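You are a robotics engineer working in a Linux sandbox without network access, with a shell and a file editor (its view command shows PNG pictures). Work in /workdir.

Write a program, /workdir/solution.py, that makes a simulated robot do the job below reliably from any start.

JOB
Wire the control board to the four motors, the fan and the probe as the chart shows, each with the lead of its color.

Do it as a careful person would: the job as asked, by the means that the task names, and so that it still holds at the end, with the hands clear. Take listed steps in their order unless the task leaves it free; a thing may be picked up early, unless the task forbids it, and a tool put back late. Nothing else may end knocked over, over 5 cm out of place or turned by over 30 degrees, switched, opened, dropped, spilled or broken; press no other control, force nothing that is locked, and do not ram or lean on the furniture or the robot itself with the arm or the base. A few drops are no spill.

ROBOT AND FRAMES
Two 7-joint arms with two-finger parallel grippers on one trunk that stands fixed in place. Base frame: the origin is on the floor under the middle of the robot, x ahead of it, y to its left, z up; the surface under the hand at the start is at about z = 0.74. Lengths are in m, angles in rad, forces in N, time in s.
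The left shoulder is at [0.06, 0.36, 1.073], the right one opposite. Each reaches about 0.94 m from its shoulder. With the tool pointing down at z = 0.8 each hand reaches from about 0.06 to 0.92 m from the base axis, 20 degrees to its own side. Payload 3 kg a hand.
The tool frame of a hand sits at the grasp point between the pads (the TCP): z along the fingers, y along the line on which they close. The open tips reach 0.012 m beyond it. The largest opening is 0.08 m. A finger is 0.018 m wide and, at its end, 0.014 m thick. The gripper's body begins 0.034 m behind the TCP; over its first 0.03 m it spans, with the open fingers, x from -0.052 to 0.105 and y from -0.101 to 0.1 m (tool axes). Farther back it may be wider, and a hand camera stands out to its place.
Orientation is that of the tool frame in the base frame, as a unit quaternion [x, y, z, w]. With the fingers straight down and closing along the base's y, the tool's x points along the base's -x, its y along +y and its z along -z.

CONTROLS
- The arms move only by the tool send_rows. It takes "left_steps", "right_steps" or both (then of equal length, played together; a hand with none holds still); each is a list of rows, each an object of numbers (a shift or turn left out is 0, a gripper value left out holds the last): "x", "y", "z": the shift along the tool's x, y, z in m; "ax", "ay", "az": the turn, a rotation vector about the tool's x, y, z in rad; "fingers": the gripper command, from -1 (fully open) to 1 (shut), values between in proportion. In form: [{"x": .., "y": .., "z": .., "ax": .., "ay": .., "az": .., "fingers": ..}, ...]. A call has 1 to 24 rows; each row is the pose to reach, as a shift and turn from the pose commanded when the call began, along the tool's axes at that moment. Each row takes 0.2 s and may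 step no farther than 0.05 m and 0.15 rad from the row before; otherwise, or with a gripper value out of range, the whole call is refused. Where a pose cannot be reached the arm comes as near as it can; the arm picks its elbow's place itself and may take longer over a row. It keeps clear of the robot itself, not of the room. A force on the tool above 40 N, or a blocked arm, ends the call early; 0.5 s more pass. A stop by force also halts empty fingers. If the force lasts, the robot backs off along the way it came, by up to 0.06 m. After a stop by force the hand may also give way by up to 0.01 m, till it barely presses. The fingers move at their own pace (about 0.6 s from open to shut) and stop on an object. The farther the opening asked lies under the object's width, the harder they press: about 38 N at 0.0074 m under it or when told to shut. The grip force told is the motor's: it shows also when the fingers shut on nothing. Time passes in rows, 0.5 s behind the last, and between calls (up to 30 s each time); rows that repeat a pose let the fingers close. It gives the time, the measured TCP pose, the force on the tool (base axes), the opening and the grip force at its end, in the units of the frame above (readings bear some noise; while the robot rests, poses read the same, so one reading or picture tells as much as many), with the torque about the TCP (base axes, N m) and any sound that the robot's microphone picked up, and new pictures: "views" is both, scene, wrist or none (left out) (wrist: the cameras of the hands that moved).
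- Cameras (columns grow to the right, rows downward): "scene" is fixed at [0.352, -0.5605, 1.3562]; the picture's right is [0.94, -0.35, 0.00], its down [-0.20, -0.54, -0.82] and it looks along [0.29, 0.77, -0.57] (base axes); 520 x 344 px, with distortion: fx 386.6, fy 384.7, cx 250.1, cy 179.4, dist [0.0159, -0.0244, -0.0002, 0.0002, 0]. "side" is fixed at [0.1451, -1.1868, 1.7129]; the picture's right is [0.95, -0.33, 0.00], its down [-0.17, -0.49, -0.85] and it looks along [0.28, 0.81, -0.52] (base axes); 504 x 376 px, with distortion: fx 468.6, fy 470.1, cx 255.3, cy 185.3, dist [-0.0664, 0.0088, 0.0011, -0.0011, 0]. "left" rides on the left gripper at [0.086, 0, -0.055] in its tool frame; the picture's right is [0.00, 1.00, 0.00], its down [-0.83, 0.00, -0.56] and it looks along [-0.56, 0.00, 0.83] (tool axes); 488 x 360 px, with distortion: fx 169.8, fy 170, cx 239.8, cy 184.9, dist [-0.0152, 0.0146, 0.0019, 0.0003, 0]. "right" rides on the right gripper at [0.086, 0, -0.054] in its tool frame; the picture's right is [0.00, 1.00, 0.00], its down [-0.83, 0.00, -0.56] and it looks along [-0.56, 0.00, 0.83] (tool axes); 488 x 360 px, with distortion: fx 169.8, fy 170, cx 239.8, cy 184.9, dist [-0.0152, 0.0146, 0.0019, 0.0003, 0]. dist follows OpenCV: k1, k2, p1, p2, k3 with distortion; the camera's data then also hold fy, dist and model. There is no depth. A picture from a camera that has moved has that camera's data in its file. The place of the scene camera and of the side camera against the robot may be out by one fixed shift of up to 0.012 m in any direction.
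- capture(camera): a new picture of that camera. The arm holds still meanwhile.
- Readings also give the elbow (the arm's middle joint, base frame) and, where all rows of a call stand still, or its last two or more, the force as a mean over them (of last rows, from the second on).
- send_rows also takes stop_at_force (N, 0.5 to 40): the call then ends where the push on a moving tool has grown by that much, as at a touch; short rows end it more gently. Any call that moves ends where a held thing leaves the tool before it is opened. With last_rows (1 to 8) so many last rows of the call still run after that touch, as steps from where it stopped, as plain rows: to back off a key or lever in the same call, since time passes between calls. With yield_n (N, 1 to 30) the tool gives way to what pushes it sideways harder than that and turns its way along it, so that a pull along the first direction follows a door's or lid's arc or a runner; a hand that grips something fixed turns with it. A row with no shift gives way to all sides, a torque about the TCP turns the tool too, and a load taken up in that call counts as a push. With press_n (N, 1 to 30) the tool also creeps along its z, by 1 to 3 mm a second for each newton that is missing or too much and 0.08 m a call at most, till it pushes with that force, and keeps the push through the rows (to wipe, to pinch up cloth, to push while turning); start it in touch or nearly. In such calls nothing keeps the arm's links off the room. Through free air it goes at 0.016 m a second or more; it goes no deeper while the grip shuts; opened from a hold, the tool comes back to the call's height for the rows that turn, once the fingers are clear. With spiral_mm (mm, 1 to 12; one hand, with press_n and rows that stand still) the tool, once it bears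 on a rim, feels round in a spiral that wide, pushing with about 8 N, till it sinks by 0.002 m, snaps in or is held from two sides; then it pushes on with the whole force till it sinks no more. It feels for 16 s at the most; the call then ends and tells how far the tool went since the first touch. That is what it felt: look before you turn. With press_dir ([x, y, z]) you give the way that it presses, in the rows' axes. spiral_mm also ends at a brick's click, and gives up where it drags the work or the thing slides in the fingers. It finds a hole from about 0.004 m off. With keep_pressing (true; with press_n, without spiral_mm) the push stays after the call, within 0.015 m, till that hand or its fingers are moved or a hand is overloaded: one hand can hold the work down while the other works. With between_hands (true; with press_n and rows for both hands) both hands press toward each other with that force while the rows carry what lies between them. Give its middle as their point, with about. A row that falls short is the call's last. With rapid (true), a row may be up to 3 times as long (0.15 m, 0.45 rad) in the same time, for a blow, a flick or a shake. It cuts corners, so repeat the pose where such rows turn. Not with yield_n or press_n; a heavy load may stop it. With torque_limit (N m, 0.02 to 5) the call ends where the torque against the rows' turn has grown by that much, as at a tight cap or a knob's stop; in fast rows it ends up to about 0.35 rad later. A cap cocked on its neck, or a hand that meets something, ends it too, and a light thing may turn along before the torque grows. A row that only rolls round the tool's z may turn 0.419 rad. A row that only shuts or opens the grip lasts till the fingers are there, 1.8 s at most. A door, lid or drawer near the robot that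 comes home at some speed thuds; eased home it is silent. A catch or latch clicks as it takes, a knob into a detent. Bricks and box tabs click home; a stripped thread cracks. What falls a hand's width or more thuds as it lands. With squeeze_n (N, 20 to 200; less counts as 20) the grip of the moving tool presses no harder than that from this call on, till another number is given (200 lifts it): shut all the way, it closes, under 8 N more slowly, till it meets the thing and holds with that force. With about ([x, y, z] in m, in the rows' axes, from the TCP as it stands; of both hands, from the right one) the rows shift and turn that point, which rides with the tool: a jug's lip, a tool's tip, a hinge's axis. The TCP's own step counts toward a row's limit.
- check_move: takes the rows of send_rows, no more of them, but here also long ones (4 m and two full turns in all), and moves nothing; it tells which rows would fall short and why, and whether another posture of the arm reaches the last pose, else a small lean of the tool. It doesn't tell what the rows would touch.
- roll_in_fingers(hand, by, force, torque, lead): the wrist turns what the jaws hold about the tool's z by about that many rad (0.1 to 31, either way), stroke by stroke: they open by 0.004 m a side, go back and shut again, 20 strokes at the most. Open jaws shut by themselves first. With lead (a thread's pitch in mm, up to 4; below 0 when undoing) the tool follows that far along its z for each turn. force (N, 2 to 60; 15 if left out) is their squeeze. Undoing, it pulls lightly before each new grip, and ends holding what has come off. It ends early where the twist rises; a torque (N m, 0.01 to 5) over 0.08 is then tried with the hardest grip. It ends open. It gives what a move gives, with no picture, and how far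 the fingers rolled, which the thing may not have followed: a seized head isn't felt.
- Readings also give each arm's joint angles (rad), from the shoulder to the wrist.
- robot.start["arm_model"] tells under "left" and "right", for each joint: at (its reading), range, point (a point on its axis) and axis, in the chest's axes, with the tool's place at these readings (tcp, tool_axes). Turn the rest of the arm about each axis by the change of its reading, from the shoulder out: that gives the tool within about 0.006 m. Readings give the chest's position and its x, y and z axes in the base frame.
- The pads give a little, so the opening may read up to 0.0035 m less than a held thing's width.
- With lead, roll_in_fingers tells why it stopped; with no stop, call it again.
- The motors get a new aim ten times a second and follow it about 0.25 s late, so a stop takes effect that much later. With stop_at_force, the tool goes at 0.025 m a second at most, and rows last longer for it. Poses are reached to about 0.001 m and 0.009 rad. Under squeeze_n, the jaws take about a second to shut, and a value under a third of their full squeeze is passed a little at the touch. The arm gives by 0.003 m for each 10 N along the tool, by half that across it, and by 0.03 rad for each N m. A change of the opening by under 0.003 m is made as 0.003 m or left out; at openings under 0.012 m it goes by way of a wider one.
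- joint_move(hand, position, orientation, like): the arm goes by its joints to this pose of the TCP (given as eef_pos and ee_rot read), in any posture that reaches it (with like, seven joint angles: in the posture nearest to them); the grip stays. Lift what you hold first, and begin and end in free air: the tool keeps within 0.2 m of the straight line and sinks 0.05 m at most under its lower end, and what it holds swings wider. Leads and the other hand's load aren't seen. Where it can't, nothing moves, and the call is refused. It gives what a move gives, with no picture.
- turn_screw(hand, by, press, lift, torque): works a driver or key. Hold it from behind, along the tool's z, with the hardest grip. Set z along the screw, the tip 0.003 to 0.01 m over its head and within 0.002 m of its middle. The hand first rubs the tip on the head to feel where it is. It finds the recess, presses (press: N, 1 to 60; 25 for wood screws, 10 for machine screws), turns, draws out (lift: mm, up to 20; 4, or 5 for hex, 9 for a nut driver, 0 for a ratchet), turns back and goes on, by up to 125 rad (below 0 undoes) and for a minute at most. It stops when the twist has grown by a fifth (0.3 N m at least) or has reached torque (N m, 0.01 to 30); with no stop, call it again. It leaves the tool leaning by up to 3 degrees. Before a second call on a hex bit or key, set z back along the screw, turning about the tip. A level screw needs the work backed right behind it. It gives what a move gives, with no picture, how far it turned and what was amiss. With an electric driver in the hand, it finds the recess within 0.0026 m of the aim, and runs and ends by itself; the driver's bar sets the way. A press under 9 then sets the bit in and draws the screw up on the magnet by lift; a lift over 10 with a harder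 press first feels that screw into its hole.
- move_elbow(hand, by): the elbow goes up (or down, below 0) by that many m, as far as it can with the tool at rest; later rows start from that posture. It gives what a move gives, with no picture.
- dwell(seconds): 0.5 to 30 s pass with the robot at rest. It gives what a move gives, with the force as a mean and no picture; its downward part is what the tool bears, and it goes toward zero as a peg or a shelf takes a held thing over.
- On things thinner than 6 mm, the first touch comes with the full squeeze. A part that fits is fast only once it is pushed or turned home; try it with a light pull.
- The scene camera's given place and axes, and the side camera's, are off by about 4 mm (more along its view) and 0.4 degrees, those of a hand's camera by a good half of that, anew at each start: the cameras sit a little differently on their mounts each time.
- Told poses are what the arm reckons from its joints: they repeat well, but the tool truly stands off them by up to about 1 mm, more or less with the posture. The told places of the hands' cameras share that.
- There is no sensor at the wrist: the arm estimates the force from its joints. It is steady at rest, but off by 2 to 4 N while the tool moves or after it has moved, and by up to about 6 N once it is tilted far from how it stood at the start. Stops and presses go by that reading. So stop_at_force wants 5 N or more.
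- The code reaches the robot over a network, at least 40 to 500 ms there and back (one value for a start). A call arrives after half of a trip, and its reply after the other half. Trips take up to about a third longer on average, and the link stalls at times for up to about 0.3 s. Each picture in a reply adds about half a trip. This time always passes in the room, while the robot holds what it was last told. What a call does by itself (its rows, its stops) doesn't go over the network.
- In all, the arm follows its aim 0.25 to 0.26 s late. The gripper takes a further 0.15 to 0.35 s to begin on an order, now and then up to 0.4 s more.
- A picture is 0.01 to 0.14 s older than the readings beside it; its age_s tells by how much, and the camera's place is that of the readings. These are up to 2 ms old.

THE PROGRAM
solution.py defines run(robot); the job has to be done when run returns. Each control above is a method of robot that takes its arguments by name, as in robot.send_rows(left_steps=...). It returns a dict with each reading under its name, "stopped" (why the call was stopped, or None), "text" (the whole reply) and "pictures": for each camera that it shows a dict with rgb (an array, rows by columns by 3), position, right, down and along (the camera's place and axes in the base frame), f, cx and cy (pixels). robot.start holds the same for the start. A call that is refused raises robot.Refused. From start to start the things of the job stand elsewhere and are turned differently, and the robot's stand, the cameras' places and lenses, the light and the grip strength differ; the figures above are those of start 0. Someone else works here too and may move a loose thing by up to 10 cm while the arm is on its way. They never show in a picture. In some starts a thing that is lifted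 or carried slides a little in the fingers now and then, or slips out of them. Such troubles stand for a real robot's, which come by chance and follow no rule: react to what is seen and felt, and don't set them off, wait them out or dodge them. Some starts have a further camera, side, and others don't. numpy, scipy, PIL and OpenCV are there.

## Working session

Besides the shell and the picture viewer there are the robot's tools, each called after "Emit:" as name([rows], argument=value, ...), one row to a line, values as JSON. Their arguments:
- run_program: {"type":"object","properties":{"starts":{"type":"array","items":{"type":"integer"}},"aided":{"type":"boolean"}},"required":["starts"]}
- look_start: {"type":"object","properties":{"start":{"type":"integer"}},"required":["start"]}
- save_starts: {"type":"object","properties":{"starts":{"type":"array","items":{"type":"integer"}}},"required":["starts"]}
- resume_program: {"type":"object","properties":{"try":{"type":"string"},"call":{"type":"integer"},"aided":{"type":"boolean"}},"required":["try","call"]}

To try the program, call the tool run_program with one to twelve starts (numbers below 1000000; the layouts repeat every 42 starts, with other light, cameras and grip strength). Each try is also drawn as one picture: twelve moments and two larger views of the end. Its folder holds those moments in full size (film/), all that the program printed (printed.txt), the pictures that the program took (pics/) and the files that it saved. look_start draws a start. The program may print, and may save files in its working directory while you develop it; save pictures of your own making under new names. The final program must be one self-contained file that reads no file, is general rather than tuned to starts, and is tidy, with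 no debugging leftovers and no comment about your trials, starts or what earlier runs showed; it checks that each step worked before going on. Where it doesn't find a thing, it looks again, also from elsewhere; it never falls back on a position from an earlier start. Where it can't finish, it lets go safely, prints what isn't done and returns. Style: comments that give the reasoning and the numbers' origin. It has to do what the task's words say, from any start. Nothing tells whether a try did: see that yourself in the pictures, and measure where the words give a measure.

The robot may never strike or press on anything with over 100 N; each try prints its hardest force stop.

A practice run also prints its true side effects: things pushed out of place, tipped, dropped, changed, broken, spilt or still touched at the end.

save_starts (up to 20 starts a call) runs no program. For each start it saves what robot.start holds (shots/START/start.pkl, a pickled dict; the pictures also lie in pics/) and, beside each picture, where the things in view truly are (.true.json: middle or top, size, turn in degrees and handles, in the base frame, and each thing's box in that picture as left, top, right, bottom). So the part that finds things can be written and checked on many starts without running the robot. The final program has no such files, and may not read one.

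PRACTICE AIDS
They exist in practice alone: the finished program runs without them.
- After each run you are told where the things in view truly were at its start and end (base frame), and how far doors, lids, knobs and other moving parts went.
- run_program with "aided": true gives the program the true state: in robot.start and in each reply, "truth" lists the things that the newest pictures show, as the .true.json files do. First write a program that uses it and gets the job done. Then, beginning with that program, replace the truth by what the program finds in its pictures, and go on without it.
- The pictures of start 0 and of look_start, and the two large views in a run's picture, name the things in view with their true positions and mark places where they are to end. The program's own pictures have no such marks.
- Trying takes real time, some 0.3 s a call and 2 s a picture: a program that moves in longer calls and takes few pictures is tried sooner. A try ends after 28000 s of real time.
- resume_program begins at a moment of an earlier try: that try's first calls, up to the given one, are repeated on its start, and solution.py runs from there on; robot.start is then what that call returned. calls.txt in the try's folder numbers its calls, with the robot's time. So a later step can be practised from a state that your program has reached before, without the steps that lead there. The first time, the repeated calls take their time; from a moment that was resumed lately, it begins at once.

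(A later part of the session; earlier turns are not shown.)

View /workdir/tmp/e0.png

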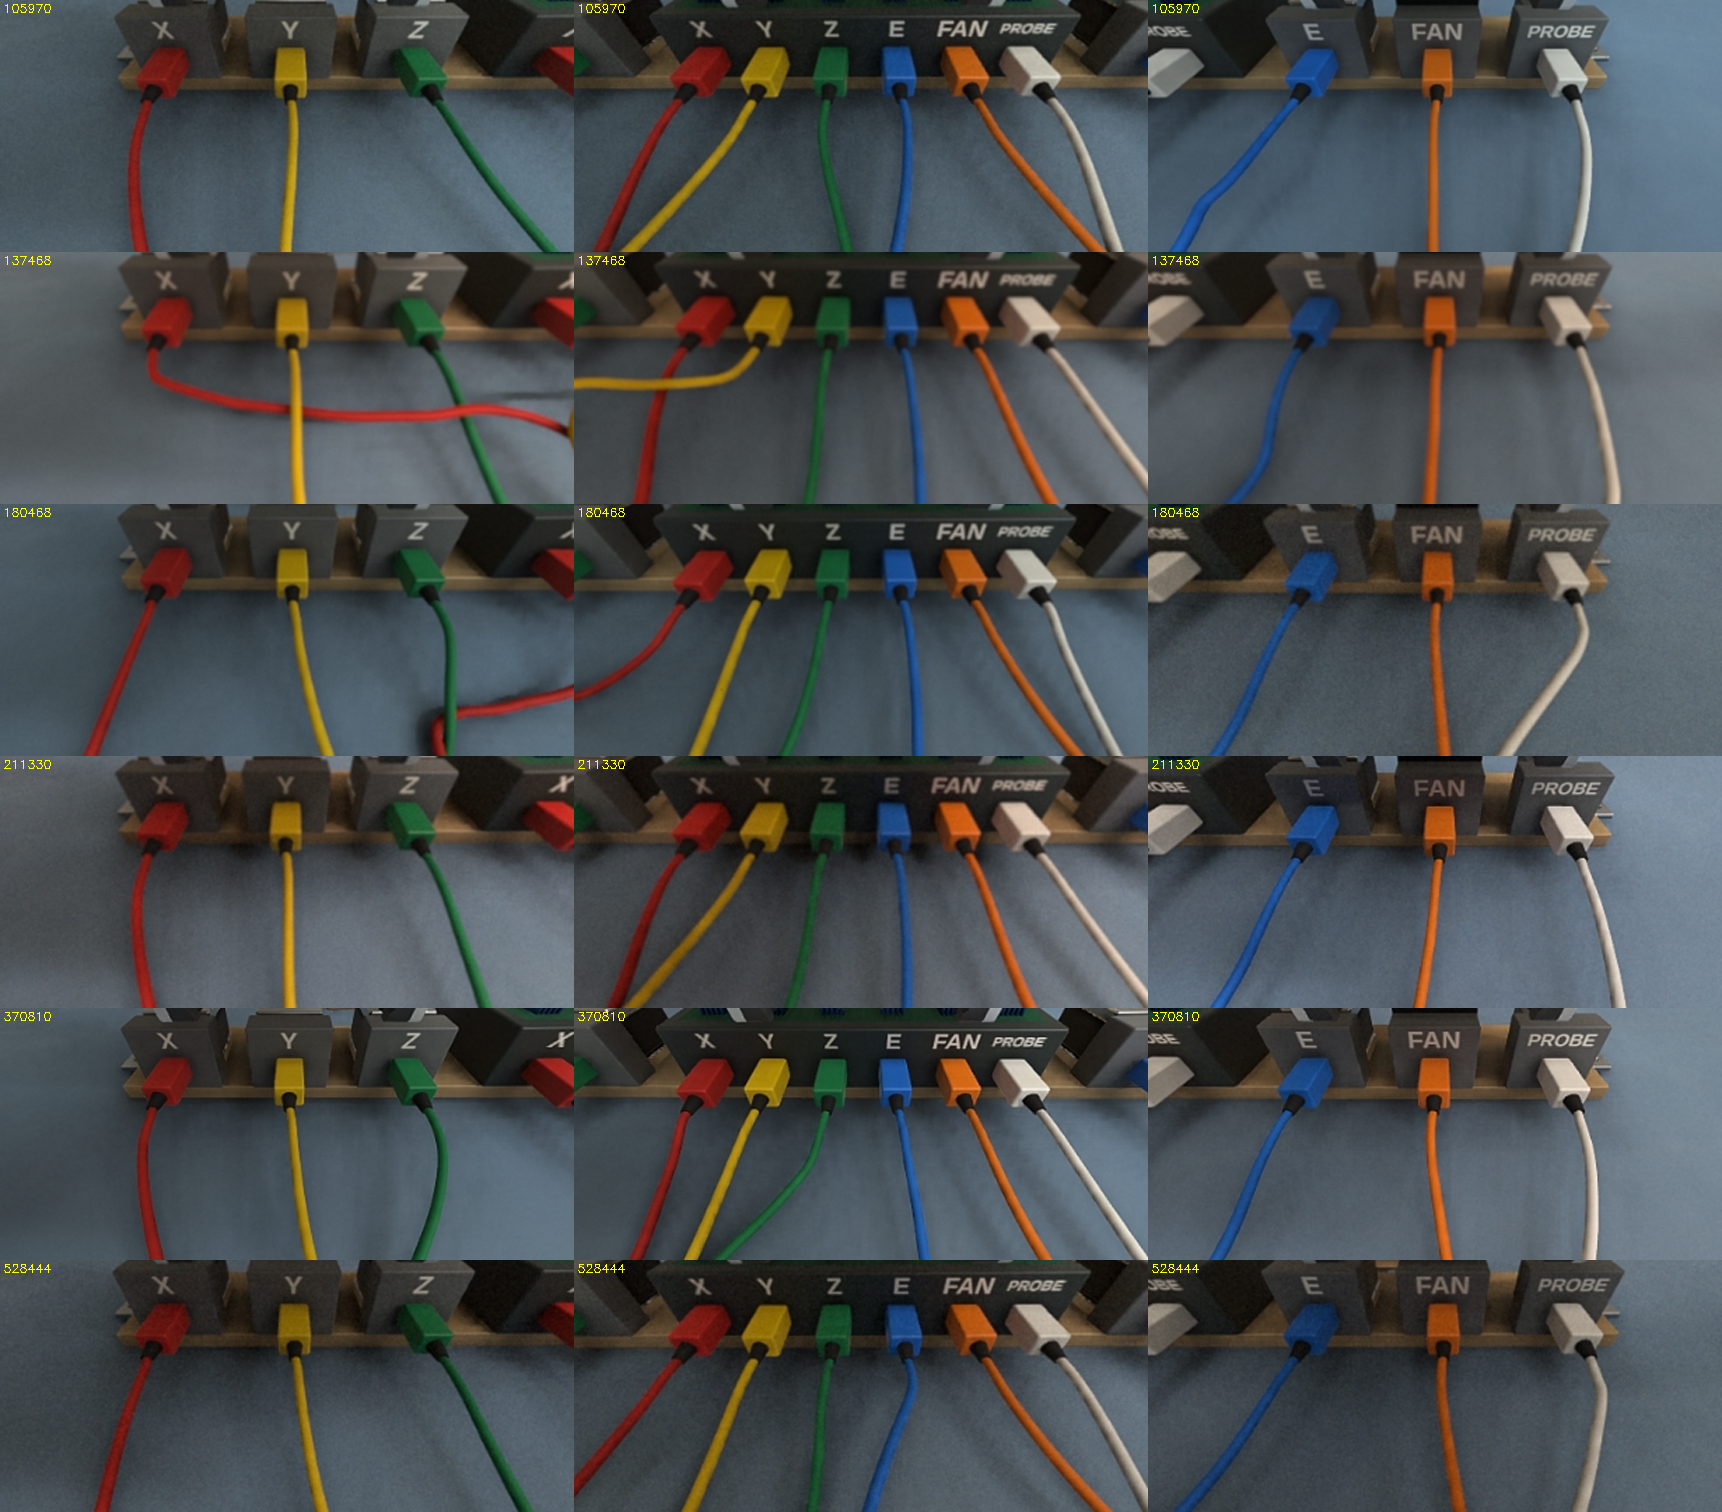

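View /workdir/tmp/e1.png

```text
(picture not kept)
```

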